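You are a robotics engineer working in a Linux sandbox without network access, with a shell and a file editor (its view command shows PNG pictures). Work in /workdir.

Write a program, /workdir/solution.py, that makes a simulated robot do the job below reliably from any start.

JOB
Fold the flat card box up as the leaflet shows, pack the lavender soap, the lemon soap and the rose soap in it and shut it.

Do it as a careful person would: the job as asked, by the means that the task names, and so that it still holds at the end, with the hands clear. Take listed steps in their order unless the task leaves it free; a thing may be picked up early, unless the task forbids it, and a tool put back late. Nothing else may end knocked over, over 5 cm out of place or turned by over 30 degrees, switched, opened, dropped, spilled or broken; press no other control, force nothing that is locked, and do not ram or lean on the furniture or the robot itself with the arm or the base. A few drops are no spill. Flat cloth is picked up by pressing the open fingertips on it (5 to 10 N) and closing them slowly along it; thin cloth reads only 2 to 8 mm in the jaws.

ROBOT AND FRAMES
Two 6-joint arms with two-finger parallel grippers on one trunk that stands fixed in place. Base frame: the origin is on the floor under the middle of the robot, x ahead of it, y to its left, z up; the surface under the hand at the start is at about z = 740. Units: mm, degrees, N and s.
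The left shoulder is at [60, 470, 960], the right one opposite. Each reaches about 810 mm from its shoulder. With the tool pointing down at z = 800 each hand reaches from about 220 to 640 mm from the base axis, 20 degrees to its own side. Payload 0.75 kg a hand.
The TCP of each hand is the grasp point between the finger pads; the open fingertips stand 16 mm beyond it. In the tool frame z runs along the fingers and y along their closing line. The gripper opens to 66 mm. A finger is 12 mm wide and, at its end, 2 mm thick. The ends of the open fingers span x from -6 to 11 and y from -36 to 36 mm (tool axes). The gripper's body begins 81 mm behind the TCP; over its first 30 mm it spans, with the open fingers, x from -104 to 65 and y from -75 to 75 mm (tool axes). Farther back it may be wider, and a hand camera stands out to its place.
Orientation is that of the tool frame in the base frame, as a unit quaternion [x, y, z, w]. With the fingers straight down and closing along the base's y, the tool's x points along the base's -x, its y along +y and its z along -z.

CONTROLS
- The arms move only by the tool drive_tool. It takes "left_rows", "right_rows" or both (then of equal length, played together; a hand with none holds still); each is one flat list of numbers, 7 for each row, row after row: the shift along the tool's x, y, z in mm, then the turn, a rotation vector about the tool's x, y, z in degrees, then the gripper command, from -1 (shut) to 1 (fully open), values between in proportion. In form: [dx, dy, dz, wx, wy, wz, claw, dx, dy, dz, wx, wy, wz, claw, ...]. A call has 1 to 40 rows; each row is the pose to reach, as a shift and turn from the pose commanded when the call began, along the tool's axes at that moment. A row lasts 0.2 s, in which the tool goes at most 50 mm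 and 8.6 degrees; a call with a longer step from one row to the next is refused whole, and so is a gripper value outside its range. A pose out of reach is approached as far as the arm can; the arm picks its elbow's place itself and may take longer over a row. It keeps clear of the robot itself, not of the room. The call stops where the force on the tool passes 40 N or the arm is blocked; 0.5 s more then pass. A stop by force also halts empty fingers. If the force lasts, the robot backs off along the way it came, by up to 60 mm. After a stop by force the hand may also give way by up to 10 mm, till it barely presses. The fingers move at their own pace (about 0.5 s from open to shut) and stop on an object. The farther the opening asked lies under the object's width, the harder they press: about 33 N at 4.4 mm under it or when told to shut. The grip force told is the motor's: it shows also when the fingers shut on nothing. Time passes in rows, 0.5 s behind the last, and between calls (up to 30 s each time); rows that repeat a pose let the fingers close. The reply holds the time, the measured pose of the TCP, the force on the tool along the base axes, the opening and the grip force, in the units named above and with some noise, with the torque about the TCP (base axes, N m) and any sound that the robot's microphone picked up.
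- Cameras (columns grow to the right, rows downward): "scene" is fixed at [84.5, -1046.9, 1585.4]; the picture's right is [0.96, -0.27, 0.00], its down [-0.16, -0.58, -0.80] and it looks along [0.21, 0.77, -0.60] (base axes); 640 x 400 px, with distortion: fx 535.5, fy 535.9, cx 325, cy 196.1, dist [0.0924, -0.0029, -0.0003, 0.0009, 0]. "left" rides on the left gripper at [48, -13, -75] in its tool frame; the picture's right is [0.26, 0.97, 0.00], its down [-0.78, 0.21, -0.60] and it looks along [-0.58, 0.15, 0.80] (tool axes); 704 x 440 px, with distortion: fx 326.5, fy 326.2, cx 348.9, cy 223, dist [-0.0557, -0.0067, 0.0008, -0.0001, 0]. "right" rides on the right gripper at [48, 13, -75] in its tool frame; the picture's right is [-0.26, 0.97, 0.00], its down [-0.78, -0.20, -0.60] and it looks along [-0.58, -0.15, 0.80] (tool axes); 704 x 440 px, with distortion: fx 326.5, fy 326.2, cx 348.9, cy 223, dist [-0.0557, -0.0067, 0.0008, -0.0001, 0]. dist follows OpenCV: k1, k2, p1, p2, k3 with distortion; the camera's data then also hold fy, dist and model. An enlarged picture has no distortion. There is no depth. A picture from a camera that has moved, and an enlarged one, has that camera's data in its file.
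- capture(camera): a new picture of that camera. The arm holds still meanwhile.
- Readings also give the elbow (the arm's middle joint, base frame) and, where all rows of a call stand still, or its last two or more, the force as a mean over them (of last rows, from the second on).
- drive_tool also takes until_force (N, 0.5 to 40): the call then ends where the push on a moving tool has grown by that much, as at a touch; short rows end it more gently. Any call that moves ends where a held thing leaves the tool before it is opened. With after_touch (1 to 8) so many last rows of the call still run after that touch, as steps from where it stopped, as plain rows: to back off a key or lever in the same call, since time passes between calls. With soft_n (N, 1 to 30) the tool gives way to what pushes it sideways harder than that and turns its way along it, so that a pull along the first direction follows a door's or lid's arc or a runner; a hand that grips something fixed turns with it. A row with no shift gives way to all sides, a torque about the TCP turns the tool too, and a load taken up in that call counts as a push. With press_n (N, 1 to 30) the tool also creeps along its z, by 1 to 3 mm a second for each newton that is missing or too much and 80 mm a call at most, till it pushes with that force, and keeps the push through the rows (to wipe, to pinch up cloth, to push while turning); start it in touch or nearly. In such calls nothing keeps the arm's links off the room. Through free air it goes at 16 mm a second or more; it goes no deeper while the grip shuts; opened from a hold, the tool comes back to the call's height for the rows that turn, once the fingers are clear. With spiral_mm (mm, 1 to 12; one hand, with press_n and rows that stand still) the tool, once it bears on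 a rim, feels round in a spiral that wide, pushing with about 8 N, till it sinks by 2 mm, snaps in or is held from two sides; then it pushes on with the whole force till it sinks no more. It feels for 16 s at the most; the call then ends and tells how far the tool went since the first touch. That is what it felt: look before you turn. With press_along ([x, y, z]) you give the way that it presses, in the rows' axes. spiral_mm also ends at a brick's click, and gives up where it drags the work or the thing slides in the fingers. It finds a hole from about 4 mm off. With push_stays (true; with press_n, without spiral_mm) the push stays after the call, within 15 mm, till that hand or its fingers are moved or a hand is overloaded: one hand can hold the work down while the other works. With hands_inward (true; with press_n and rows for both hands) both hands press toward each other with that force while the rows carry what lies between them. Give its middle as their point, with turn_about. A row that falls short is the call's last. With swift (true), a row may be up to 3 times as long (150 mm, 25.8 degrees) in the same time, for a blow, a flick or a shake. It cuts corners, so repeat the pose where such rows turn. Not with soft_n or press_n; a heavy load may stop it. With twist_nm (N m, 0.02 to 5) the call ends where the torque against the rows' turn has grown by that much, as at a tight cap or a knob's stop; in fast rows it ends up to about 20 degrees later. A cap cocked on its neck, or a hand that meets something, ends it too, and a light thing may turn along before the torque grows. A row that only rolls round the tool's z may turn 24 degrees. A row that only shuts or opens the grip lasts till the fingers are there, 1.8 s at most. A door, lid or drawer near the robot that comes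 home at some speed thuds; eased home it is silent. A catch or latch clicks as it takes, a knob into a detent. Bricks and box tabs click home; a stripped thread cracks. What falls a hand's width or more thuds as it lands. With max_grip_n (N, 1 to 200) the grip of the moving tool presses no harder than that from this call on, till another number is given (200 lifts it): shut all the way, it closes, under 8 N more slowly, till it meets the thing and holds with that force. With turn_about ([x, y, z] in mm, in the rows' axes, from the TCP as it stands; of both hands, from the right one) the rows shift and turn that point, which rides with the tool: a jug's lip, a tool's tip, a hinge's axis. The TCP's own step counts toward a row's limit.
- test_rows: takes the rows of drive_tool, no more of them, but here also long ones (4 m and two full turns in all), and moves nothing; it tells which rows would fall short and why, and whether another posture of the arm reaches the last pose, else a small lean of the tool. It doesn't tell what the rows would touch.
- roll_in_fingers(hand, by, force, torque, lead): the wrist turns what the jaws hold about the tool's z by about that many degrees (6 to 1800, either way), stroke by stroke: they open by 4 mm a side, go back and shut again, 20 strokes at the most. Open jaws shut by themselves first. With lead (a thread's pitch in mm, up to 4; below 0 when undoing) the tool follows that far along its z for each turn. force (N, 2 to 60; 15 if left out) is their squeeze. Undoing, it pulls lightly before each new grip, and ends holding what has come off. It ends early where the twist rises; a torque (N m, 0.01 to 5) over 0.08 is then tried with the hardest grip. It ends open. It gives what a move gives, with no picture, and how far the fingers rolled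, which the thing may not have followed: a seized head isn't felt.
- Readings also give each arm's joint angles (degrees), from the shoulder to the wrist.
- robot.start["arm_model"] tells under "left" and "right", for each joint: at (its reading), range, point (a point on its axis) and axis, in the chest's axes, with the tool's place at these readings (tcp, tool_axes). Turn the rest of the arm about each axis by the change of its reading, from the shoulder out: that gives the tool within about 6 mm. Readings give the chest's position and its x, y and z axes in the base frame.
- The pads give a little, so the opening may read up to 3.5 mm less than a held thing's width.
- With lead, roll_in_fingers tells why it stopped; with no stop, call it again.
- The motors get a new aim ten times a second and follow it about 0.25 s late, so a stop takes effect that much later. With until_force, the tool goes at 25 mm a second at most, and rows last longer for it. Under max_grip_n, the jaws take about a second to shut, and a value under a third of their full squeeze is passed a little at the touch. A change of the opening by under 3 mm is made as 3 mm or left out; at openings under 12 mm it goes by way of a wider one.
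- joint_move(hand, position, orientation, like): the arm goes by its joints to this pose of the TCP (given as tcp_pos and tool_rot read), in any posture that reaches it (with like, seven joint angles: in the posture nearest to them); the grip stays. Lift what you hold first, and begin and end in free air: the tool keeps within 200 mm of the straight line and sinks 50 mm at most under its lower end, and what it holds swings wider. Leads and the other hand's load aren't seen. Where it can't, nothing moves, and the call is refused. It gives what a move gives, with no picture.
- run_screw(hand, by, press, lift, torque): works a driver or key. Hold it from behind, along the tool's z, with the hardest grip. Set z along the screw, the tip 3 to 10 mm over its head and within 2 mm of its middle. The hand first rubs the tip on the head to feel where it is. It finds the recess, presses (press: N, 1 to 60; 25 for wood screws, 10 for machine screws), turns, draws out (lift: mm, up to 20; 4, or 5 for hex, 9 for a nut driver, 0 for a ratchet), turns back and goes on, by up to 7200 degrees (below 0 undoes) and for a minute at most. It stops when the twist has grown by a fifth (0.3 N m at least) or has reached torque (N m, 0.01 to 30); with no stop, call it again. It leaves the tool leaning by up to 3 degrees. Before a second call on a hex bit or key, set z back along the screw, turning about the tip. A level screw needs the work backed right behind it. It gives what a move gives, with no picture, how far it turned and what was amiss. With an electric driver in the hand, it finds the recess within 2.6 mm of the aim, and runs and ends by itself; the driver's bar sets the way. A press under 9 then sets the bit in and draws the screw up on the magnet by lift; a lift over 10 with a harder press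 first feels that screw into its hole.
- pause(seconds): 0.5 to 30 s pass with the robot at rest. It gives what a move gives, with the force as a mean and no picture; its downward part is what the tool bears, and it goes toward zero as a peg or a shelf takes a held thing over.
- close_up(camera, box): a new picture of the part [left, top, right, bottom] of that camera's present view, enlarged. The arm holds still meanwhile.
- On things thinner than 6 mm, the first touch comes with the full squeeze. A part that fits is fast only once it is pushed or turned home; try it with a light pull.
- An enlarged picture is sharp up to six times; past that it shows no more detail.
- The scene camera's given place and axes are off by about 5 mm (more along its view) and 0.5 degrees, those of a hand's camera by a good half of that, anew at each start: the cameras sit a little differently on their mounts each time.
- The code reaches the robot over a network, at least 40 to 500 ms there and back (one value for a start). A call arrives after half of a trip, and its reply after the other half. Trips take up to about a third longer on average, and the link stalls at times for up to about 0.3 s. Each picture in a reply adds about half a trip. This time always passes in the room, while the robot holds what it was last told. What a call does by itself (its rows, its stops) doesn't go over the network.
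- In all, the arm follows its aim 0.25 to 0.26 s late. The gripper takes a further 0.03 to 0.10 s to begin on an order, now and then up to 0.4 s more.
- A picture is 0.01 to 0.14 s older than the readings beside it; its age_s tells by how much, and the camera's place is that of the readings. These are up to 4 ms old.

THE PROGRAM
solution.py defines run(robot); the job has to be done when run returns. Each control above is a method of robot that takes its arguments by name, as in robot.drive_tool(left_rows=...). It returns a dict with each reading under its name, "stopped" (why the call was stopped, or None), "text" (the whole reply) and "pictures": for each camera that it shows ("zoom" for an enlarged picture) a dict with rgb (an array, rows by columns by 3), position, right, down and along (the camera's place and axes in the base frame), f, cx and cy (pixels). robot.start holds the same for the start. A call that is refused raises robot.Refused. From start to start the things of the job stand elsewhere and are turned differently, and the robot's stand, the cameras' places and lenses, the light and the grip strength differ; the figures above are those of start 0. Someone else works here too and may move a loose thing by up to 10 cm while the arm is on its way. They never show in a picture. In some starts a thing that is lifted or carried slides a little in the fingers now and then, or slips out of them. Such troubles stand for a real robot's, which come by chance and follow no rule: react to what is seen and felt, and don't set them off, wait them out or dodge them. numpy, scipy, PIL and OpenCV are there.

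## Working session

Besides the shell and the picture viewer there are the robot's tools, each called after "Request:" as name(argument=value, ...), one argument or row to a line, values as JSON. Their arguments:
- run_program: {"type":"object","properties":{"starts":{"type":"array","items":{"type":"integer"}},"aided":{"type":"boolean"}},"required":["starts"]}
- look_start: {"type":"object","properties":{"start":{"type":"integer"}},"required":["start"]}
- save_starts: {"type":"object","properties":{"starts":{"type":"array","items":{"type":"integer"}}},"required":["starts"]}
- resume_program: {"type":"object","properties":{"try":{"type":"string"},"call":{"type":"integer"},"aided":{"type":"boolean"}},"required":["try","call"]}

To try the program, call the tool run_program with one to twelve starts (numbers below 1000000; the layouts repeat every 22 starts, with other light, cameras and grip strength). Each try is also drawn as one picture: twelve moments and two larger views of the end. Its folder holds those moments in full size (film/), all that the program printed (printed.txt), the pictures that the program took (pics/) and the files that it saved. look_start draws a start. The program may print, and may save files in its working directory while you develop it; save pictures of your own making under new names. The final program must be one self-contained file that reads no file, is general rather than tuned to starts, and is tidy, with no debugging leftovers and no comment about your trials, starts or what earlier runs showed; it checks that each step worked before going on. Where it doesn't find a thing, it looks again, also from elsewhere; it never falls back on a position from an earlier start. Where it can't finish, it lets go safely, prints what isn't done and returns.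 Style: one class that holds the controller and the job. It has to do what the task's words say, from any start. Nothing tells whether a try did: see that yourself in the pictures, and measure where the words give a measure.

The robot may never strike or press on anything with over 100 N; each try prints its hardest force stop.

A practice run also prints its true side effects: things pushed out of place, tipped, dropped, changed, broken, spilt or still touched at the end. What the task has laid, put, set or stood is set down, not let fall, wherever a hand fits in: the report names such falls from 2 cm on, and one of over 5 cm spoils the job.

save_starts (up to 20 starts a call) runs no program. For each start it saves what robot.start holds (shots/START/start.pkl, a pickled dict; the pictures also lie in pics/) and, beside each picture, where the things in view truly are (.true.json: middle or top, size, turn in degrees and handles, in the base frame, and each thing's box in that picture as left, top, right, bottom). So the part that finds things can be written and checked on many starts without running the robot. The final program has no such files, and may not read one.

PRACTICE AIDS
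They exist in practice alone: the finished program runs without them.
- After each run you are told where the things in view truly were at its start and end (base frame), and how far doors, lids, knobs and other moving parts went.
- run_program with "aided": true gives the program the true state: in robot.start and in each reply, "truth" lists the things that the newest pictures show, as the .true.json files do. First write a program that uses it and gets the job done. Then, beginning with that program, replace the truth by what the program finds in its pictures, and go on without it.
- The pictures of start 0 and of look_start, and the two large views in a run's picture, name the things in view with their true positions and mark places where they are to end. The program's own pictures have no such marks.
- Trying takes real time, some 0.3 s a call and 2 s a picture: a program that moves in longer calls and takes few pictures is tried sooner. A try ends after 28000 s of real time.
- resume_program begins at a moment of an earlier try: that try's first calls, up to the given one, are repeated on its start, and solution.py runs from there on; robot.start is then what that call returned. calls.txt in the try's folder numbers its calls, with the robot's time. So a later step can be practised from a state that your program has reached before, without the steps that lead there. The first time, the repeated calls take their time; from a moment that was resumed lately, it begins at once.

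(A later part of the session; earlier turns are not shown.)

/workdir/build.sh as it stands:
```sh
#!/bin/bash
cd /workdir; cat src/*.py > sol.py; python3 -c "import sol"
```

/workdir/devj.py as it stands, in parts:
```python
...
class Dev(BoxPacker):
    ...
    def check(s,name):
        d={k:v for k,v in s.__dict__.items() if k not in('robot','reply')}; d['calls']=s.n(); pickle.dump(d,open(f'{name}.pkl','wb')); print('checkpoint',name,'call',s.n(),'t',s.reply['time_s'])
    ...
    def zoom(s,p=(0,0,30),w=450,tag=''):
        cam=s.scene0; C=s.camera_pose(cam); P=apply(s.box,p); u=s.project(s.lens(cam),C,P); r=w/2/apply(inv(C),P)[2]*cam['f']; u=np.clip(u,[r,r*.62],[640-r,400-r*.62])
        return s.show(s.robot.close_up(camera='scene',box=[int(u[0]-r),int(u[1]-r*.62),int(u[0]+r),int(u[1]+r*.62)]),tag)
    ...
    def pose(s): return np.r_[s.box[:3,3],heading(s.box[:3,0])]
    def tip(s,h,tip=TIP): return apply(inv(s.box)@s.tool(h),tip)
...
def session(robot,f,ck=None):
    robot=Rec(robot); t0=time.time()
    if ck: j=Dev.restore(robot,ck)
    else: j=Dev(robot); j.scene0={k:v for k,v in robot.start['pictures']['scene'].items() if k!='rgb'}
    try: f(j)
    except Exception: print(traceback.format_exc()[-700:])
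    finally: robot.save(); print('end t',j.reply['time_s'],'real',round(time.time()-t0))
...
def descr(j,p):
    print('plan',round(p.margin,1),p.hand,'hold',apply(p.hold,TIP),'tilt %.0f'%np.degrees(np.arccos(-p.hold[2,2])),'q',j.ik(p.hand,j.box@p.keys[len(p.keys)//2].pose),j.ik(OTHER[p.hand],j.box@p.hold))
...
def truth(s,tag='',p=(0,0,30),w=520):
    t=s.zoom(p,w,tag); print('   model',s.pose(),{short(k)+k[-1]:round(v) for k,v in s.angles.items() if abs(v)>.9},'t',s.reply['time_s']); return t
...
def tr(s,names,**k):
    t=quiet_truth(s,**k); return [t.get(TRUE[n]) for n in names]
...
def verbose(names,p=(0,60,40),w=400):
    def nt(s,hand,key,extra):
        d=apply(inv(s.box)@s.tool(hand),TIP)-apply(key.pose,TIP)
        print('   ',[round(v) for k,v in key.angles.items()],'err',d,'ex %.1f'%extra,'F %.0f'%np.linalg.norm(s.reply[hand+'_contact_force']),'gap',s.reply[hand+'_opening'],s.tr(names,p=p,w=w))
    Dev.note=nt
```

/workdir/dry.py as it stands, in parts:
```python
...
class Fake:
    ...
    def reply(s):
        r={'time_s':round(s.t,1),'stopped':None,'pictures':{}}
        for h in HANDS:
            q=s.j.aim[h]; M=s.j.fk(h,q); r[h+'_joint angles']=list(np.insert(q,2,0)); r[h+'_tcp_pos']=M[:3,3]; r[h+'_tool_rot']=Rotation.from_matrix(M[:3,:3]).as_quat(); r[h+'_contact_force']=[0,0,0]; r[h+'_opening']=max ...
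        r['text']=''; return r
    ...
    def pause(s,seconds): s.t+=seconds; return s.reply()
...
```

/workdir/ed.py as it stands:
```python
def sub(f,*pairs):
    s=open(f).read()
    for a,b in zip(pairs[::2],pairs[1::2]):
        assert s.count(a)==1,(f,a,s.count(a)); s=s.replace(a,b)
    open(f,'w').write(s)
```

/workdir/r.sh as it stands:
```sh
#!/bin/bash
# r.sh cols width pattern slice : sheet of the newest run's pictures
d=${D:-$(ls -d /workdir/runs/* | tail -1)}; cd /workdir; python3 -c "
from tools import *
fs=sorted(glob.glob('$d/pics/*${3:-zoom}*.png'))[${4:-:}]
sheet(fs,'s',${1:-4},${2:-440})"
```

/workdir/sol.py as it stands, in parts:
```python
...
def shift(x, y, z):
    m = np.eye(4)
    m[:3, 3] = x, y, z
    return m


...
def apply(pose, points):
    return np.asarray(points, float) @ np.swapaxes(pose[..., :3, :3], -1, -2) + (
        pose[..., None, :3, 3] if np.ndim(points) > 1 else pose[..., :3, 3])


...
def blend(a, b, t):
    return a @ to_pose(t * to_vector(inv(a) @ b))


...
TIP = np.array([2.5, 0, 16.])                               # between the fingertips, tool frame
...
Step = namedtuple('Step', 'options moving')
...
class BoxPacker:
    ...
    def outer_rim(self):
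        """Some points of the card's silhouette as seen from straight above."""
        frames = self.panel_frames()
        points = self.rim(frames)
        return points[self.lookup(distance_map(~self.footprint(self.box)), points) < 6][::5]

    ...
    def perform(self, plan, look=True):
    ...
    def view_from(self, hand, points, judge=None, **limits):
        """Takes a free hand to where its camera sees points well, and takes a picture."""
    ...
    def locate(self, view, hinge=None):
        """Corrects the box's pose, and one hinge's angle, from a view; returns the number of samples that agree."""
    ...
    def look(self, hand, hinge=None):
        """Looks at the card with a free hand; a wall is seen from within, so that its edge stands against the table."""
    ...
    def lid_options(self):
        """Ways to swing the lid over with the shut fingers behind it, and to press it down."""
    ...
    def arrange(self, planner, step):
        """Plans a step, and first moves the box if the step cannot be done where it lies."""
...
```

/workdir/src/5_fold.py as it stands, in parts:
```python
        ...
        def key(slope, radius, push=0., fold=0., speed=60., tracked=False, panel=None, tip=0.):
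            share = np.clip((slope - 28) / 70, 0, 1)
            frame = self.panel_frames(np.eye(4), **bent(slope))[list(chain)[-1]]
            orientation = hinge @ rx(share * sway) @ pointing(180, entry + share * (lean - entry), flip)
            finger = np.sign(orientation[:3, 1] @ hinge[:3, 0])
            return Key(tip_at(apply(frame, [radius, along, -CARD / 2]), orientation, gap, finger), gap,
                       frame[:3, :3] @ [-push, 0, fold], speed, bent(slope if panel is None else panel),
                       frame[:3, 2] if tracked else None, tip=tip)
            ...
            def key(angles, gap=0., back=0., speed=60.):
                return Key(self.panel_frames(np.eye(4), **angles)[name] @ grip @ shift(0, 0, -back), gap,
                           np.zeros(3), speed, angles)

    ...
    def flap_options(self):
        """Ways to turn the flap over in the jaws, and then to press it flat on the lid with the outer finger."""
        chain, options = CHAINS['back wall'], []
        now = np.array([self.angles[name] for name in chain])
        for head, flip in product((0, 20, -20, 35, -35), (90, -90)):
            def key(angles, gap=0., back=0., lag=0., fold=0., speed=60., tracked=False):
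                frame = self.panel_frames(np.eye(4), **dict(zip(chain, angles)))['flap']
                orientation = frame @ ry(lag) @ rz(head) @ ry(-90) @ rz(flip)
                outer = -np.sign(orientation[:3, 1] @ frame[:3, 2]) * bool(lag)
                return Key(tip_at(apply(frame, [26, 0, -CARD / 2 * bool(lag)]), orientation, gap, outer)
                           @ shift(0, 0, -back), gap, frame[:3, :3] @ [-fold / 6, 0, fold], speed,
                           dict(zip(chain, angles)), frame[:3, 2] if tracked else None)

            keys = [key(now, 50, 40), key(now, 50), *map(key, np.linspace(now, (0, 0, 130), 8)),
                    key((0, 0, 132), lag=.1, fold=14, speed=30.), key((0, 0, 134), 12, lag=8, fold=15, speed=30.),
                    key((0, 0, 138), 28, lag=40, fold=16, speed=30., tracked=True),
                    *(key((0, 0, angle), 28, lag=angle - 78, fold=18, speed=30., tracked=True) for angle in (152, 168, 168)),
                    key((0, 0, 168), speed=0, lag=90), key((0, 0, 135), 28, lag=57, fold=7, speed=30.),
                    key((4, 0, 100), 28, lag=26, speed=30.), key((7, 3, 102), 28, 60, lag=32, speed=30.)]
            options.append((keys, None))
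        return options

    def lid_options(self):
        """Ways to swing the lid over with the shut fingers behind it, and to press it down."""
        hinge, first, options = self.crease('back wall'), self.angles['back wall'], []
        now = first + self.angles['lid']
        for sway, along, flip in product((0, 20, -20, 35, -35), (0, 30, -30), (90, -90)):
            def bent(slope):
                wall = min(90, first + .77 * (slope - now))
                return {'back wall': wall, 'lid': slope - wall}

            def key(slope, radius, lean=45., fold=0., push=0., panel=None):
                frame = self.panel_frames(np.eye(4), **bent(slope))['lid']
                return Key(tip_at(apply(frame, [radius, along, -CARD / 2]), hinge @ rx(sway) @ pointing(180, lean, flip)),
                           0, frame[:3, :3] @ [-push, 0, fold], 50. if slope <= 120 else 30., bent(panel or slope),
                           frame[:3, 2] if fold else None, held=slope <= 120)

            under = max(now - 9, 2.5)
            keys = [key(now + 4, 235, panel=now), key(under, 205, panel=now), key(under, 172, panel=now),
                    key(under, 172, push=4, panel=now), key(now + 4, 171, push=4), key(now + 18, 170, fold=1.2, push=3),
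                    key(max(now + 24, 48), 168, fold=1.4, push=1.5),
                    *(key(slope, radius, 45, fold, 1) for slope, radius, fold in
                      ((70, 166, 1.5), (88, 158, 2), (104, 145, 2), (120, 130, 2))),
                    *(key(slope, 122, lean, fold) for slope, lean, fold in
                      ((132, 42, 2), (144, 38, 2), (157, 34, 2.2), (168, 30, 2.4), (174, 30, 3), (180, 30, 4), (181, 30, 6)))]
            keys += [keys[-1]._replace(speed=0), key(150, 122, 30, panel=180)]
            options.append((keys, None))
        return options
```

```bash
cd /workdir && export OMP_NUM_THREADS=1 OPENBLAS_NUM_THREADS=1 && cat > solution.py <<'E'
import sys; sys.path.insert(0,'/workdir')
from feas import *
def job(j):
    j.angles.update({'back wall':7,'lid':3,'flap':102})
    p=j.arrange(j.best_plan,Step(j.lid_options(),LID)); descr(j,p)
    k=p.keys; mid=lambda a,b,t: a._replace(pose=blend(a.pose,b.pose,t))
    keys=k[:4]+[mid(k[3],k[4],t) for t in (.33,.66)]+k[4:6]
    keys=[x._replace(speed=30+i) for i,x in enumerate(keys)]
    def nt(s,h,key,e): print('   want',apply(key.pose,TIP),'tip',s.tip(h),'F',np.array(s.reply[h+'_contact_force'])@s.box[:3,:3],s.tr(['lid','flap'],p=(-30,-320,40),w=160))
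    Dev.note=nt
    j.perform(p._replace(keys=keys)); j.truth()
def run(robot): session(robot,job,'061_start1/soaps')
E
python3 dry.py | head -5
```

```text
plan 10.0 right hold [-0.  93.1 19.5] tilt 0 q [ 45.3  16.2 109.   59.1  28.5   7.5] [  49.    46.6   72.4    0.4   60.8 -140.4]
   want [ -30.  -372.6   65.4] tip [ -30.  -372.6   65.4] F [0. 0. 0.] [1.5, 103.1]
   want [ -30.  -349.9   10. ] tip [ -30.  -349.9   10. ] F [0. 0. 0.] [1.5, 103.1]
   want [ -30.  -316.9    8.5] tip [ -30.  -316.9    8.5] F [0. 0. 0.] [1.5, 103.1]
   want [ -30.  -316.9    8.5] tip [ -30.  -316.9    8.5] F [0. 0. 0.] [1.5, 103.1]
```

Request:
resume_program(
  try="061_start1",
  call=458,
  aided=true,
)

```text
start 1: the program ran to its end; ended at 1213 s after 22 calls; force stops 0; side effects: soap box front is still touched; soap box inner is still touched; picture: runs/063_start1/film.png
truly, at the start (base frame, mm): flat card box middle [339.0, -127.0, 741.0], turned 135.0 degrees; lavender soap middle [496.0, 158.0, 761.0], turned -131.0 degrees; flat card box inside top [338.0, -129.0, 743.0], turned 135.0 degrees; lemon soap middle [553.0, 102.0, 761.0], turned -136.0 degrees; rose soap middle [610.0, 46.0, 761.0], turned -130.0 degrees; flat card box left side middle [421.0, -209.0, 741.0], turned to 0.0 degrees (shut 90.0, open 0.0); flat card box left back ear middle [336.0, -294.0, 741.0], turned to 0.0 degrees (shut 90.0, open 0.0); flat card box left front ear middle [507.0, -123.0, 741.0], turned to -0.0 degrees (shut 90.0, open 0.0); flat card box back wall middle [254.0, -213.0, 741.0], turned to -0.0 degrees (shut 90.0, open 0.0); flat card box right front ear middle [344.0, 41.0, 741.0], turned to -0.0 degrees (shut 90.0, open 0.0); flat card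 box front wall middle [425.0, -42.0, 741.0], turned to -0.0 degrees (shut 90.0, open 0.0); card box leaflet middle [556.0, -477.0, 873.0], turned -126.0 degrees; flat card box left lid wing middle [245.0, -372.0, 741.0], turned to 0.0 degrees (shut 90.0, open 0.0); flat card box wall top middle [444.0, -23.0, 741.0], turned to -0.0 degrees (shut 90.0, open 0.0); flat card box inner wall middle [463.0, -4.0, 741.0], turned to 0.0 degrees (shut 90.0, open 0.0); flat card box right side middle [257.0, -46.0, 741.0], turned to 0.0 degrees (shut 90.0, open 0.0)
truly, at the end (base frame, mm): flat card box middle [391.0, -19.0, 741.0], turned 170.0 degrees; lavender soap middle [344.0, -58.0, 754.0], turned -99.0 degrees; flat card box inside top [390.0, -21.0, 743.0], turned 170.0 degrees; lemon soap middle [413.0, -73.0, 754.0], turned -99.0 degrees; rose soap middle [396.0, 16.0, 754.0], turned 171.0 degrees; flat card box inner wall middle [406.0, 70.0, 767.0], turned to 97.1 degrees (shut 90.0, open 0.0); flat card box front wall middle [407.0, 76.0, 766.0], turned to 89.9 degrees (shut 90.0, open 0.0); flat card box wall top middle [406.0, 73.0, 790.0], turned to 83.4 degrees (shut 90.0, open 0.0); flat card box left front ear middle [468.0, 63.0, 766.0], turned to 89.6 degrees (shut 90.0, open 0.0); flat card box lid flap middle [338.0, -332.0, 796.0], turned to 103.2 degrees (shut 90.0, open 0.0); flat card box right lid wing middle [265.0, -236.0, 781.0], turned to 87.9 degrees (shut 90.0, open 0.0); flat card box lid middle [351.0, -250.0, 762.0], turned to 3.7 degrees (shut 90.0, open 0.0); flat card box right side middle [301.0, -4.0, 766.0], turned to 90.3 degrees (shut 90.0, open 0.0); flat card box left side middle [481.0, -34.0, 766.0], turned to 89.9 degrees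 (shut 90.0, open 0.0); flat card box left lid wing middle [437.0, -265.0, 781.0], turned to 89.5 degrees (shut 90.0, open 0.0); soap board middle [552.0, 104.0, 745.0], turned -134.0 degrees
truly, parts that move: flat card box left side turns from 90 (shut) to 0 (open) degrees: 0 at the start, 0 to 89.9 on the way, 89.9 at the end; flat card box left back ear turns from 90 (shut) to 0 (open) degrees: 0 at the start, 0 to 88.4 on the way, 88.4 at the end; flat card box left front ear turns from 90 (shut) to 0 (open) degrees: -0 at the start, -0 to 89.6 on the way, 89.6 at the end; flat card box back wall turns from 90 (shut) to 0 (open) degrees: -0 at the start, -0 to 0.2 on the way, 0.2 at the end; flat card box right front ear turns from 90 (shut) to 0 (open) degrees: -0 at the start, -0 to 89.6 on the way, 89.6 at the end; flat card box front wall turns from 90 (shut) to 0 (open) degrees: -0 at the start, -0 to 89.9 on the way, 89.9 at the end; flat card box left lid wing turns from 90 (shut) to 0 (open) degrees: 0 at the start, 0 to 89.5 on the way, 89.5 at the end; flat card box wall top turns from 90 (shut) to 0 (open) degrees: -0 at the start, -0 to 83.4 on the way, 83.4 at the end
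plan 10.0 right hold [-0.  93.1 19.5] tilt 0 q [ 45.3  16.2 109.   59.1  28.5   7.5] [  49.    46.6   72.4    0.4   60.8 -140.4]
   want [ -30.  -372.6   65.4] tip [ -30.4 -373.6   65. ] F [0.9 0.5 2.1] [1.6, 103.1]
   want [ -30.  -349.9   10. ] tip [ -24.8 -350.9   10. ] F [-4.1 -2.3  5. ] [1.6, 103.1]
   want [ -30.  -316.9    8.5] tip [ -23.5 -322.5    7.6] F [-3.8 -8.9  5.5] [-0.0, 150.4]
   want [ -30.  -316.9    8.5] tip [ -23.9 -318.3    8.6] F [-3.5 -6.8  4.5] [-0.0, 155.7]
   want [ -30.  -314.8   22.2] tip [ -25.7 -313.3   25.2] F [ 4.4 -1.2 -6.2] [1.5, 132.8]
   want [ -30.  -312.7   35.8] tip [ -27.6 -310.2   39.4] F [ 3.6 -1.8 -6.9] [2.6, 125.8]
   want [ -30.  -310.5   49.9] tip [ -28.5 -308.9   52.9] F [ 4.3  0.2 -6.8] [2.6, 120.8]
   want [ -30.  -292.6   97.3] tip [ -29.6 -289.3  101.1] F [-0.9 -1.  -5.7] [3.7, 103.2]
  truth  [391.0, -19.0, 741.0] 170.0 0 {'iw': 97, 'fw': 90, 'wt': 83, 'rfe': 90, 'lfe': 90, 'lf': 103, 'rlw': 88, 'l': 4, 'rs': 90, 'ls': 90, 'llw': 90}
   model [389.8 -14.5 742.5 -10.5] {'s+': 90, 's-': 90, 'fe+': 90, 'fe-': 90, 'be+': 89, 'be-': 86, 'fwl': 90, 'wtp': 83, 'iwl': 98, 'bwl': 21, 'ld': 7, 'w+': 92, 'w-': 88, 'fp': 102} t 1210.8
end t 1210.8 real 104
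```

```bash
cd /workdir && cat runs/063_start1/printed.txt | cut -c1-260; ./r.sh 4 440 zoom 0:8
```

```text
plan 10.0 right hold [-0.  93.1 19.5] tilt 0 q [ 45.3  16.2 109.   59.1  28.5   7.5] [  49.    46.6   72.4    0.4   60.8 -140.4]
   want [ -30.  -372.6   65.4] tip [ -30.4 -373.6   65. ] F [0.9 0.5 2.1] [1.6, 103.1]
   want [ -30.  -349.9   10. ] tip [ -24.8 -350.9   10. ] F [-4.1 -2.3  5. ] [1.6, 103.1]
   want [ -30.  -316.9    8.5] tip [ -23.5 -322.5    7.6] F [-3.8 -8.9  5.5] [-0.0, 150.4]
   want [ -30.  -316.9    8.5] tip [ -23.9 -318.3    8.6] F [-3.5 -6.8  4.5] [-0.0, 155.7]
   want [ -30.  -314.8   22.2] tip [ -25.7 -313.3   25.2] F [ 4.4 -1.2 -6.2] [1.5, 132.8]
   want [ -30.  -312.7   35.8] tip [ -27.6 -310.2   39.4] F [ 3.6 -1.8 -6.9] [2.6, 125.8]
   want [ -30.  -310.5   49.9] tip [ -28.5 -308.9   52.9] F [ 4.3  0.2 -6.8] [2.6, 120.8]
   want [ -30.  -292.6   97.3] tip [ -29.6 -289.3  101.1] F [-0.9 -1.  -5.7] [3.7, 103.2]
  truth  [391.0, -19.0, 741.0] 170.0 0 {'iw': 97, 'fw': 90, 'wt': 83, 'rfe': 90, 'lfe': 90, 'lf': 103, 'rlw': 88, 'l': 4, 'rs': 90, 'ls': 90, 'llw': 90}
   model [389.8 -14.5 742.5 -10.5] {'s+': 90, 's-': 90, 'fe+': 90, 'fe-': 90, 'be+': 89, 'be-': 86, 'fwl': 90, 'wtp': 83, 'iwl': 98, 'bwl': 21, 'ld': 7, 'w+': 92, 'w-': 88, 'fp': 102} t 1210.8
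end t 1210.8 real 104
```

View /workdir/v/s.png

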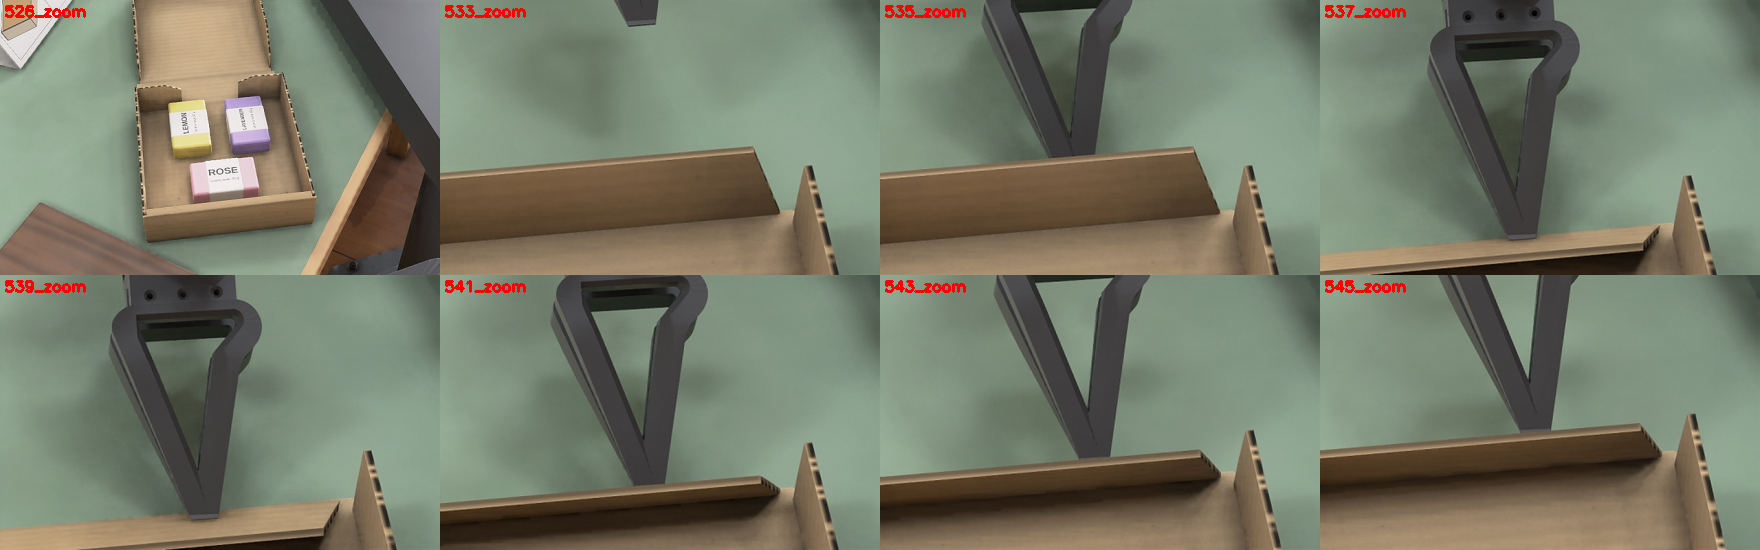

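```bash
cd /workdir && export OMP_NUM_THREADS=1 OPENBLAS_NUM_THREADS=1
python3 - <<'E'
from ed import sub
sub('src/5_fold.py','''                    key((4, 0, 100), 28, lag=26, speed=30.), key((7, 3, 102), 28, 60, lag=32, speed=30.)]
''','''                    key((0, 0, 103), 28, lag=20, speed=30.), key((0, 0, 103), 20),
                    *map(key, np.linspace((0, 0, 103), (44, 6, 103), 5)), key((44, 6, 103), speed=0),
                    key((30, 4, 103)), key((16, 2, 103)), key((16, 2, 103), 38), key((16, 2, 103), 38, 40)]
''','''            keys = [key(now + 4, 235, panel=now), key(under, 205, panel=now), key(under, 172, panel=now),
                    key(under, 172, push=4, panel=now), key(now + 4, 171, push=4), key(now + 18, 170, fold=1.2, push=3),
''','''            keys = [key(now + 4, 235, panel=now), key(under, 205, panel=now), key(under, 174, panel=now),
                    key(now + 4, 171, push=2), key(now + 16, 170, fold=1, push=2),
''')
E
./build.sh
cat > solution.py <<'E'
import sys; sys.path.insert(0,'/workdir')
from feas import *
def st(j,tag):
    t=j.zoom((0,-20,60),560,tag); print('     tips',j.tip('right'))
def job(j):
    j.angles.update({'back wall':0,'lid':1.6,'flap':103})
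    p=j.arrange(j.best_plan,Step([(k[-13:],s) for k,s in j.flap_options()],LID))
    keys=[p.keys[1]._replace(pose=p.keys[1].pose@shift(0,0,-40),gap=40),p.keys[1]._replace(gap=40)]+p.keys[2:]
    descr(j,p); print([(list(k.angles.values()),k.gap) for k in keys])
    verbose(['back wall','lid','flap'],(0,-200,60),500)
    j.perform(p._replace(keys=keys)); print('look',j.look('right','back wall')); j.truth('',(0,-100,100),600)
    j.check('relift')
    Dev.note=lambda s,h,k,e: st(s,'%s err %s ex %.1f'%([round(v) for v in k.angles.values()],s.tip(h)-apply(k.pose,TIP),e)) if k.track is not None else None
    p=j.arrange(j.best_plan,Step(j.lid_options(),LID)); descr(j,p); j.perform(p)
    j.robot.pause(seconds=10); st(j,'10 s'); j.check('shut')
def run(robot): session(robot,job,'061_start1/soaps')
E
python3 dry.py | head -15
```

```text
carry left [355. -60.] 2.708440909762107
plan 10.0 right hold [ 0.  93.1 19.5] tilt 0 q [ 46.2  26.5  97.3 -34.2  95.   52.8] [  56.5   46.7   72.     0.2   60.9 -120.9]
[([0, 0, 103], 40), ([0, 0, 103], 40), ([0, 0, 103], 20), ([np.float64(0.0), np.float64(0.0), np.float64(103.0)], 0.0), ([np.float64(11.0), np.float64(1.5), np.float64(103.0)], 0.0), ([np.float64(22.0), np.float64(3.0), np.float64(103.0)], 0.0), ([np.float64(33.0), np.float64(4.5), np.float64(103.0)], 0.0), ([np.float64(44.0), np.float64(6.0), np.float64(103.0)], 0.0), ([44, 6, 103], 0.0), ([30, 4, 103], 0.0), ([16, 2, 103], 0.0), ([16, 2, 103], 38), ([16, 2, 103], 38)]
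    [0, 0, 103] err [-0. -0. -0.] ex 0.0 F 0 gap 40.0 [0.2, 1.5, 103.1]
    [44, 6, 103] err [-0.  0.  0.] ex 0.0 F 0 gap 2.5 [0.2, 1.5, 103.1]
    [16, 2, 103] err [-0.  0.  0.] ex 0.0 F 0 gap 38.0 [0.2, 1.5, 103.1]
look (None, 0)
   model [355.  -60.  742.5   2.7] {'s+': 90, 's-': 90, 'fe+': 90, 'fe-': 90, 'be+': 89, 'be-': 86, 'fwl': 90, 'wtp': 83, 'iwl': 98, 'bwl': 16, 'ld': 2, 'w+': 92, 'w-': 88, 'fp': 103} t 35.6
carry left [355. -40.] -9.291559090237893
plan 10.0 right hold [-0.  93.1 19.5] tilt 0 q [ 42.7  12.8 114.3  62.4  29.4   2.1] [  53.5   45.9   73.7    0.3   60.1 -135.9]
     tips [  -0.  -281.   118.3]
     tips [   0.  -247.7  155.9]
     tips [   0.  -181.8  197.2]
     tips [  -0.  -120.2  204.9]
     tips [ -0.  -69.4 190.6]
```

Request:
resume_program(
  try="061_start1",
  call=458,
  aided=true,
)

```text
start 1: the program ran to its end; ended at 1348 s after 66 calls; force stops 0; side effects: none; picture: runs/064_start1/film.png
truly, at the start (base frame, mm): flat card box middle [339.0, -127.0, 741.0], turned 135.0 degrees; lavender soap middle [496.0, 158.0, 761.0], turned -131.0 degrees; flat card box inside top [338.0, -129.0, 743.0], turned 135.0 degrees; lemon soap middle [553.0, 102.0, 761.0], turned -136.0 degrees; rose soap middle [610.0, 46.0, 761.0], turned -130.0 degrees; flat card box left side middle [421.0, -209.0, 741.0], turned to 0.0 degrees (shut 90.0, open 0.0); flat card box left back ear middle [336.0, -294.0, 741.0], turned to 0.0 degrees (shut 90.0, open 0.0); flat card box left front ear middle [507.0, -123.0, 741.0], turned to -0.0 degrees (shut 90.0, open 0.0); flat card box back wall middle [254.0, -213.0, 741.0], turned to -0.0 degrees (shut 90.0, open 0.0); flat card box right front ear middle [344.0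, 41.0, 741.0], turned to -0.0 degrees (shut 90.0, open 0.0); flat card box front wall middle [425.0, -42.0, 741.0], turned to -0.0 degrees (shut 90.0, open 0.0); card box leaflet middle [556.0, -477.0, 873.0], turned -126.0 degrees; flat card box left lid wing middle [245.0, -372.0, 741.0], turned to 0.0 degrees (shut 90.0, open 0.0); flat card box wall top middle [444.0, -23.0, 741.0], turned to -0.0 degrees (shut 90.0, open 0.0); flat card box inner wall middle [463.0, -4.0, 741.0], turned to 0.0 degrees (shut 90.0, open 0.0); flat card box right side middle [257.0, -46.0, 741.0], turned to 0.0 degrees (shut 90.0, open 0.0)
truly, at the end (base frame, mm): flat card box middle [362.0, -38.0, 741.0], turned 171.0 degrees; lavender soap middle [316.0, -76.0, 754.0], turned -98.0 degrees; flat card box inside top [362.0, -40.0, 743.0], turned 171.0 degrees; lemon soap middle [385.0, -91.0, 754.0], turned -99.0 degrees; rose soap middle [367.0, -2.0, 754.0], turned 171.0 degrees; flat card box lid middle [361.0, -47.0, 806.0], turned to 83.2 degrees (shut 90.0, open 0.0); flat card box left lid wing middle [448.0, -55.0, 788.0], turned to 89.4 degrees (shut 90.0, open 0.0); flat card box lid flap middle [378.0, 59.0, 814.0], turned to 36.0 degrees (shut 90.0, open 0.0); flat card box right lid wing middle [275.0, -27.0, 788.0], turned to 88.1 degrees (shut 90.0, open 0.0); flat card box wall top middle [377.0, 54.0, 790.0], turned to 82.4 degrees (shut 90.0, open 0.0); flat card box back wall middle [347.0, -135.0, 766.0], turned to 86.4 degrees (shut 90.0, open 0.0); flat card box left side middle [453.0, -52.0, 766.0], turned to 89.8 degrees (shut 90.0, open 0.0); flat card box right side middle [272.0, -24.0, 766.0], turned to 90.2 degrees (shut 90.0, open 0.0); flat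 card box inner wall middle [376.0, 51.0, 767.0], turned to 96.7 degrees (shut 90.0, open 0.0); flat card box front wall middle [377.0, 58.0, 766.0], turned to 89.5 degrees (shut 90.0, open 0.0); flat card box left back ear middle [411.0, -141.0, 766.0], turned to 89.4 degrees (shut 90.0, open 0.0)
truly, parts that move: flat card box left side turns from 90 (shut) to 0 (open) degrees: 0 at the start, 0 to 89.9 on the way, 89.8 at the end; flat card box left back ear turns from 90 (shut) to 0 (open) degrees: 0 at the start, 0 to 90 on the way, 89.4 at the end; flat card box left front ear turns from 90 (shut) to 0 (open) degrees: -0 at the start, -0 to 89.6 on the way, 89.6 at the end; flat card box back wall turns from 90 (shut) to 0 (open) degrees: -0 at the start, -0 to 90.5 on the way, 86.4 at the end; flat card box right front ear turns from 90 (shut) to 0 (open) degrees: -0 at the start, -0 to 89.6 on the way, 89.6 at the end; flat card box front wall turns from 90 (shut) to 0 (open) degrees: -0 at the start, -0 to 89.8 on the way, 89.5 at the end; flat card box left lid wing turns from 90 (shut) to 0 (open) degrees: 0 at the start, 0 to 89.5 on the way, 89.4 at the end; flat card box wall top turns from 90 (shut) to 0 (open) degrees: -0 at the start, -0 to 83.4 on the way, 82.4 at the end
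l': 12, 'llw': 89, 'rs': 90, 'rlw': 88, 'ls': 90}
     tips [   0.2 -184.8  196.6]
  truth [68, 20] err [-1.  -1.1 -3.8] ex 0.2 [360.0, -43.0, 741.0] 171.0 0 {'iw': 98, 'fw': 90, 'wt': 83, 'lf': 100, 'rfe': 90, 'lfe': 90, 'l': 14, 'llw': 89, 'rlw': 88, 'rs': 90, 'ls': 90}
     tips [  -1.  -122.9  200.5]
  truth [80, 24] err [-1.8 -0.3 -2.8] ex -0.2 [360.0, -43.0, 741.0] 171.0 0 {'iw': 98, 'fw': 90, 'wt': 83, 'lf': 100, 'l': 14, 'rfe': 90, 'lfe': 90, 'llw': 89, 'rlw': 88, 'rs': 90, 'ls': 90}
     tips [ -1.8 -71.4 187.5]
  truth [90, 30] err [-0.7 -1.  -2.1] ex -0.5 [360.0, -43.0, 741.0] 171.0 0 {'iw': 98, 'fw': 90, 'wt': 83, 'l': 30, 'lf': 100, 'rfe': 90, 'lfe': 90, 'llw': 89, 'rlw': 88, 'rs': 90, 'ls': 90}
     tips [ -0.7 -33.8 161.2]
  truth [90, 42] err [-0.4  0.4 -0.4] ex -1.1 [360.0, -43.0, 741.0] 171.0 0 {'l': 42, 'lf': 84, 'llw': 89, 'rlw': 88, 'bw': 90, 'lbe': 90, 'ls': 90, 'wt': 82, 'rbe': 90, 'rs': 90, 'iw': 97}
     tips [ -0.4 -15.6 141.2]
  truth [90, 54] err [-0.2 -0.5 -0. ] ex -0.9 [360.0, -43.0, 741.0] 171.0 0 {'l': 53, 'lf': 84, 'llw': 89, 'rlw': 88, 'wt': 82, 'bw': 90, 'ls': 90, 'rs': 90, 'iw': 97, 'lbe': 90, 'fw': 90}
     tips [ -0.2   0.9 122.9]
  truth [90, 67] err [-0.3 -1.3 -0. ] ex -0.5 [360.0, -43.0, 741.0] 171.0 0 {'l': 66, 'lf': 84, 'llw': 89, 'rlw': 88, 'wt': 82, 'iw': 97, 'ls': 90, 'fw': 90, 'rs': 90, 'bw': 90, 'lfe': 90}
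     tips [-0.3 13.9 99. ]
  truth [90, 78] err [ 0.2 -1.4  0.3] ex -0.2 [360.0, -43.0, 741.0] 171.0 0 {'l': 77, 'lf': 84, 'wt': 82, 'llw': 89, 'rlw': 88, 'iw': 97, 'fw': 90, 'ls': 90, 'rs': 90, 'lfe': 90, 'rfe': 90}
     tips [ 0.2 21.1 77.1]
  truth [90, 84] err [1.5 1.8 2.9] ex 1.1 [362.0, -38.0, 741.0] 171.0 0 {'l': 82, 'lf': 66, 'wt': 82, 'llw': 89, 'iw': 97, 'rlw': 88, 'fw': 90, 'ls': 90, 'rs': 90, 'lfe': 90, 'rfe': 90}
     tips [ 1.5 26.4 67.1]
  truth [90, 90] err [1.6 2.1 4.4] ex 3.1 [362.0, -38.0, 741.0] 171.0 0 {'l': 87, 'wt': 82, 'iw': 97, 'lf': 30, 'llw': 89, 'fw': 90, 'rlw': 88, 'ls': 90, 'rs': 90, 'lfe': 90, 'rfe': 90}
     tips [ 1.6 27.6 55.9]
  truth [90, 91] err [1.8 2.1 3.9] ex 4.9 [362.0, -38.0, 741.0] 171.0 0 {'l': 88, 'wt': 82, 'iw': 97, 'fw': 90, 'llw': 89, 'lf': 9, 'rlw': 88, 'ls': 90, 'rs': 90, 'lfe': 90, 'rfe': 90}
     tips [ 1.8 27.6 53.3]
  truth 10 s [362.0, -38.0, 741.0] 171.0 0 {'l': 83, 'llw': 89, 'lf': 36, 'rlw': 88, 'wt': 82, 'bw': 86, 'ls': 90, 'rs': 90, 'iw': 97, 'fw': 90, 'lbe': 89}
     tips [ -1.3   6.5 111.8]
checkpoint shut call 524 t 1336.0
end t 1336.0 real 425
```

```bash
cd /workdir && cat runs/064_start1/printed.txt | cut -c1-260 | grep -v tips; ./r.sh 5 380 zoom 2:22
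```

```text
carry left [355. -60.] 2.708440909762107
plan 10.0 right hold [ 0.  93.1 19.5] tilt 0 q [ 45.9  27.   96.5 -34.5  95.   52.2] [  56.2   47.1   71.4    0.2   61.2 -121. ]
[([0, 0, 103], 40), ([0, 0, 103], 40), ([0, 0, 103], 20), ([np.float64(0.0), np.float64(0.0), np.float64(103.0)], 0.0), ([np.float64(11.0), np.float64(1.5), np.float64(103.0)], 0.0), ([np.float64(22.0), np.float64(3.0), np.float64(103.0)], 0.0), ([np.float64(3
    [0, 0, 103] err [-0.4 -0.4  0.3] ex 0.0 F 3 gap 39.6 [1.0, 1.5, 103.1]
    [44, 6, 103] err [ 1.6 -1.9  0.4] ex 0.0 F 10 gap 1.9 [None, 9.6, 100.3]
    [16, 2, 103] err [-0.5  0.   1.9] ex 0.0 F 6 gap 37.7 [None, 3.6, 100.1]
look 133
  truth  [361.0, -60.0, 741.0] -177.0 0 {'iw': 98, 'fw': 90, 'wt': 83, 'rs': 90, 'ls': 90, 'rlw': 88, 'rbe': 86, 'lbe': 88, 'lf': 100, 'bw': 6}
   model [357.6 -58.4 742.5   2.6] {'s+': 90, 's-': 90, 'fe+': 90, 'fe-': 90, 'be+': 89, 'be-': 86, 'fwl': 90, 'wtp': 83, 'iwl': 98, 'bwl': 7, 'ld': 2, 'w+': 92, 'w-': 88, 'fp': 103} t 1233.1
checkpoint relift call 479 t 1233.1
carry left [355. -40.] -9.393775068836627
plan 10.0 right hold [-0.  93.1 19.5] tilt 0 q [ 41.9  13.  113.9  62.3  30.5   1.2] [  53.6   46.4   72.7    0.3   60.6 -135.2]
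  truth [20, 6] err [1.  1.7 2.8] ex -2.0 [360.0, -43.0, 741.0] 171.0 0 {'iw': 98, 'fw': 90, 'wt': 83, 'lf': 100, 'rfe': 90, 'lfe': 90, 'l': 6, 'llw': 89, 'rs': 90, 'rlw': 88, 'ls': 90}
  truth [37, 11] err [-0.4 -0.8 -0.2] ex -1.6 [360.0, -43.0, 741.0] 171.0 0 {'iw': 98, 'fw': 90, 'wt': 83, 'lf': 100, 'rfe': 90, 'lfe': 90, 'l': 9, 'llw': 89, 'rs': 90, 'rlw': 88, 'ls': 90}
  truth [54, 16] err [ 0.2 -1.6  0.4] ex -0.7 [360.0, -43.0, 741.0] 171.0 0 {'iw': 98, 'fw': 90, 'wt': 83, 'lf': 100, 'rfe': 90, 'lfe': 90, 'l': 12, 'llw': 89, 'rs': 90, 'rlw': 88, 'ls': 90}
  truth [68, 20] err [-1.  -1.1 -3.8] ex 0.2 [360.0, -43.0, 741.0] 171.0 0 {'iw': 98, 'fw': 90, 'wt': 83, 'lf': 100, 'rfe': 90, 'lfe': 90, 'l': 14, 'llw': 89, 'rlw': 88, 'rs': 90, 'ls': 90}
  truth [80, 24] err [-1.8 -0.3 -2.8] ex -0.2 [360.0, -43.0, 741.0] 171.0 0 {'iw': 98, 'fw': 90, 'wt': 83, 'lf': 100, 'l': 14, 'rfe': 90, 'lfe': 90, 'llw': 89, 'rlw': 88, 'rs': 90, 'ls': 90}
  truth [90, 30] err [-0.7 -1.  -2.1] ex -0.5 [360.0, -43.0, 741.0] 171.0 0 {'iw': 98, 'fw': 90, 'wt': 83, 'l': 30, 'lf': 100, 'rfe': 90, 'lfe': 90, 'llw': 89, 'rlw': 88, 'rs': 90, 'ls': 90}
  truth [90, 42] err [-0.4  0.4 -0.4] ex -1.1 [360.0, -43.0, 741.0] 171.0 0 {'l': 42, 'lf': 84, 'llw': 89, 'rlw': 88, 'bw': 90, 'lbe': 90, 'ls': 90, 'wt': 82, 'rbe': 90, 'rs': 90, 'iw': 97}
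  truth [90, 54] err [-0.2 -0.5 -0. ] ex -0.9 [360.0, -43.0, 741.0] 171.0 0 {'l': 53, 'lf': 84, 'llw': 89, 'rlw': 88, 'wt': 82, 'bw': 90, 'ls': 90, 'rs': 90, 'iw': 97, 'lbe': 90, 'fw': 90}
  truth [90, 67] err [-0.3 -1.3 -0. ] ex -0.5 [360.0, -43.0, 741.0] 171.0 0 {'l': 66, 'lf': 84, 'llw': 89, 'rlw': 88, 'wt': 82, 'iw': 97, 'ls': 90, 'fw': 90, 'rs': 90, 'bw': 90, 'lfe': 90}
  truth [90, 78] err [ 0.2 -1.4  0.3] ex -0.2 [360.0, -43.0, 741.0] 171.0 0 {'l': 77, 'lf': 84, 'wt': 82, 'llw': 89, 'rlw': 88, 'iw': 97, 'fw': 90, 'ls': 90, 'rs': 90, 'lfe': 90, 'rfe': 90}
  truth [90, 84] err [1.5 1.8 2.9] ex 1.1 [362.0, -38.0, 741.0] 171.0 0 {'l': 82, 'lf': 66, 'wt': 82, 'llw': 89, 'iw': 97, 'rlw': 88, 'fw': 90, 'ls': 90, 'rs': 90, 'lfe': 90, 'rfe': 90}
  truth [90, 90] err [1.6 2.1 4.4] ex 3.1 [362.0, -38.0, 741.0] 171.0 0 {'l': 87, 'wt': 82, 'iw': 97, 'lf': 30, 'llw': 89, 'fw': 90, 'rlw': 88, 'ls': 90, 'rs': 90, 'lfe': 90, 'rfe': 90}
  truth [90, 91] err [1.8 2.1 3.9] ex 4.9 [362.0, -38.0, 741.0] 171.0 0 {'l': 88, 'wt': 82, 'iw': 97, 'fw': 90, 'llw': 89, 'lf': 9, 'rlw': 88, 'ls': 90, 'rs': 90, 'lfe': 90, 'rfe': 90}
  truth 10 s [362.0, -38.0, 741.0] 171.0 0 {'l': 83, 'llw': 89, 'lf': 36, 'rlw': 88, 'wt': 82, 'bw': 86, 'ls': 90, 'rs': 90, 'iw': 97, 'fw': 90, 'lbe': 89}
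checkpoint shut call 524 t 1336.0
end t 1336.0 real 425
```

View /workdir/v/s.png

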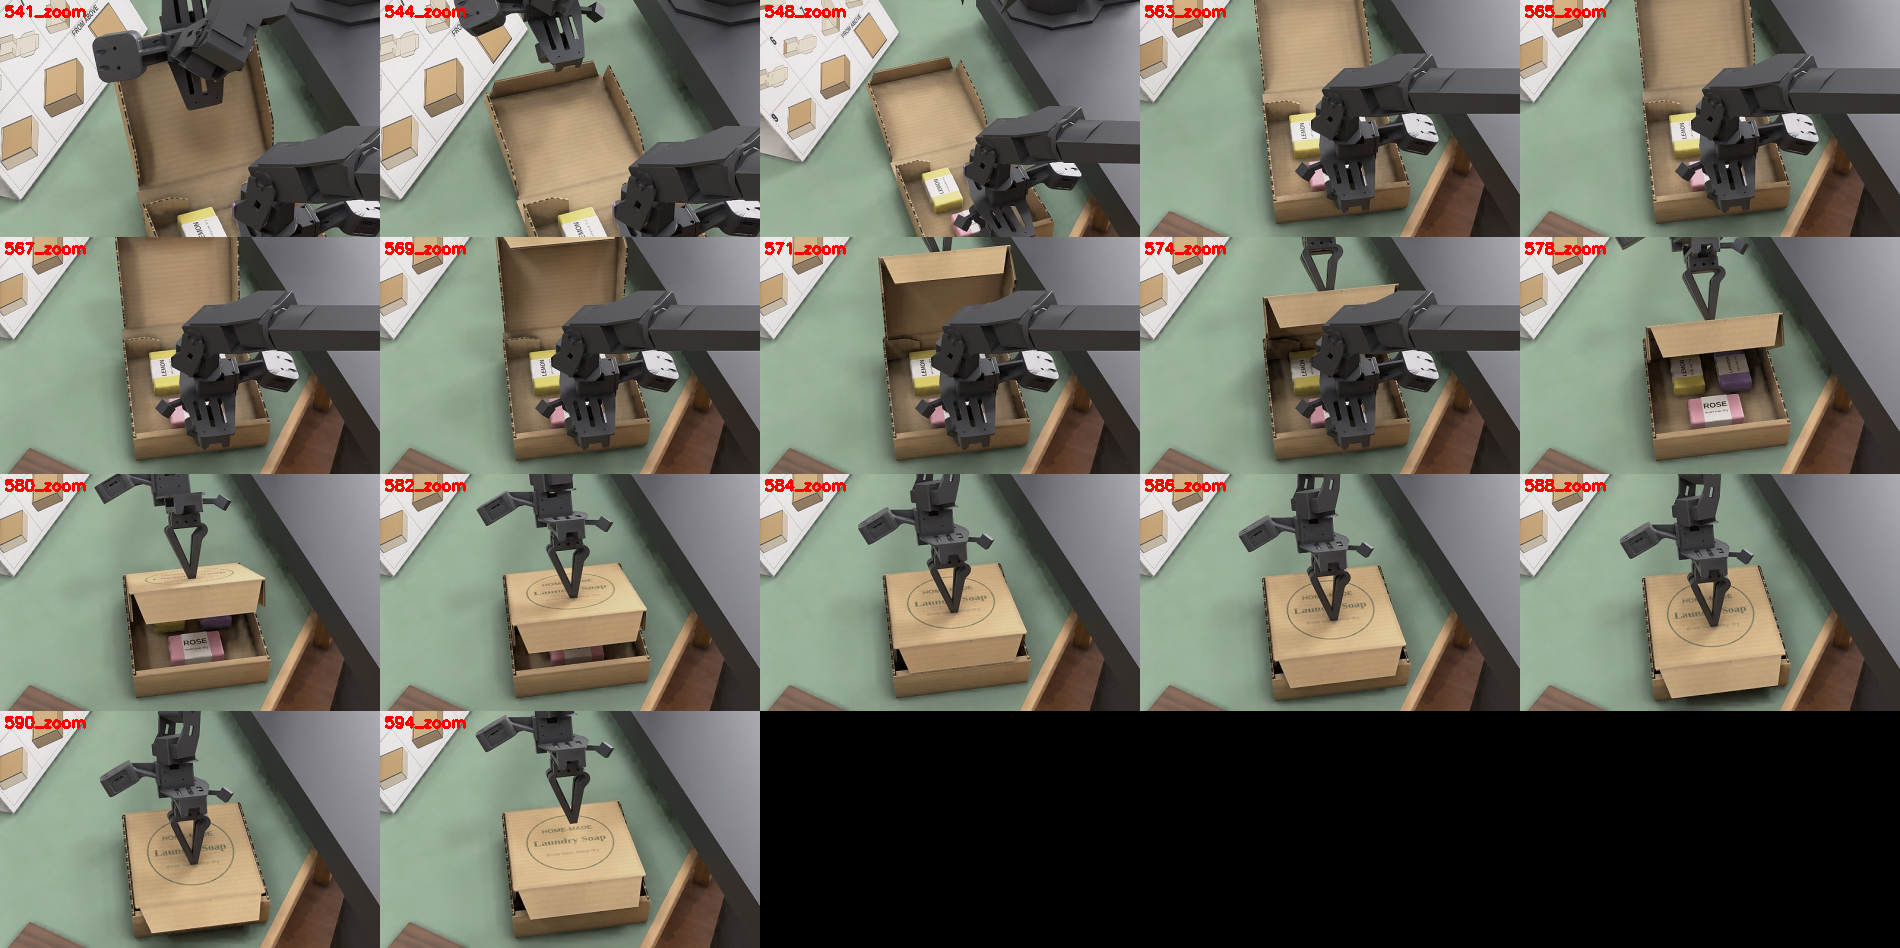

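```bash
cd /workdir && export OMP_NUM_THREADS=1 OPENBLAS_NUM_THREADS=1
python3 - <<'E'
from ed import sub
sub('src/5_fold.py','held=slope <= 120','held=slope <= 104','key((30, 4, 103)), key((16, 2, 103)), key((16, 2, 103), 38), key((16, 2, 103), 38, 40)]','key((25, 4, 103)), key((7, 3, 102)), key((7, 3, 102), 38), key((7, 3, 102), 38, 40)]')
E
./build.sh
cat > solution.py <<'E'
import sys; sys.path.insert(0,'/workdir')
from feas import *
def st(j,tag):
    t=j.zoom((0,-20,60),460,tag); print('     tips',j.tip('right'))
def job(j):
    j.angles.update({'back wall':7,'lid':3,'flap':101})
    Dev.note=lambda s,h,k,e: st(s,'%s err %s ex %.1f'%([round(v) for v in k.angles.values()],s.tip(h)-apply(k.pose,TIP),e)) if k.track is not None and sum(k.angles.values())>100 else None
    p=j.arrange(j.best_plan,Step(j.lid_options(),LID)); descr(j,p); j.perform(p)
    j.robot.pause(seconds=10); st(j,'10 s'); j.check('shut')
    for i in range(2):
        v=j.view_from('right',j.outer_rim()); print(j.locate(v)); pickle.dump(v,open(f'view{i}.pkl','wb'))
    j.robot.pause(seconds=30); st(j,'40 s')
def run(robot): session(robot,job,'064_start1/relift')
E

```

```text
(no output)
```

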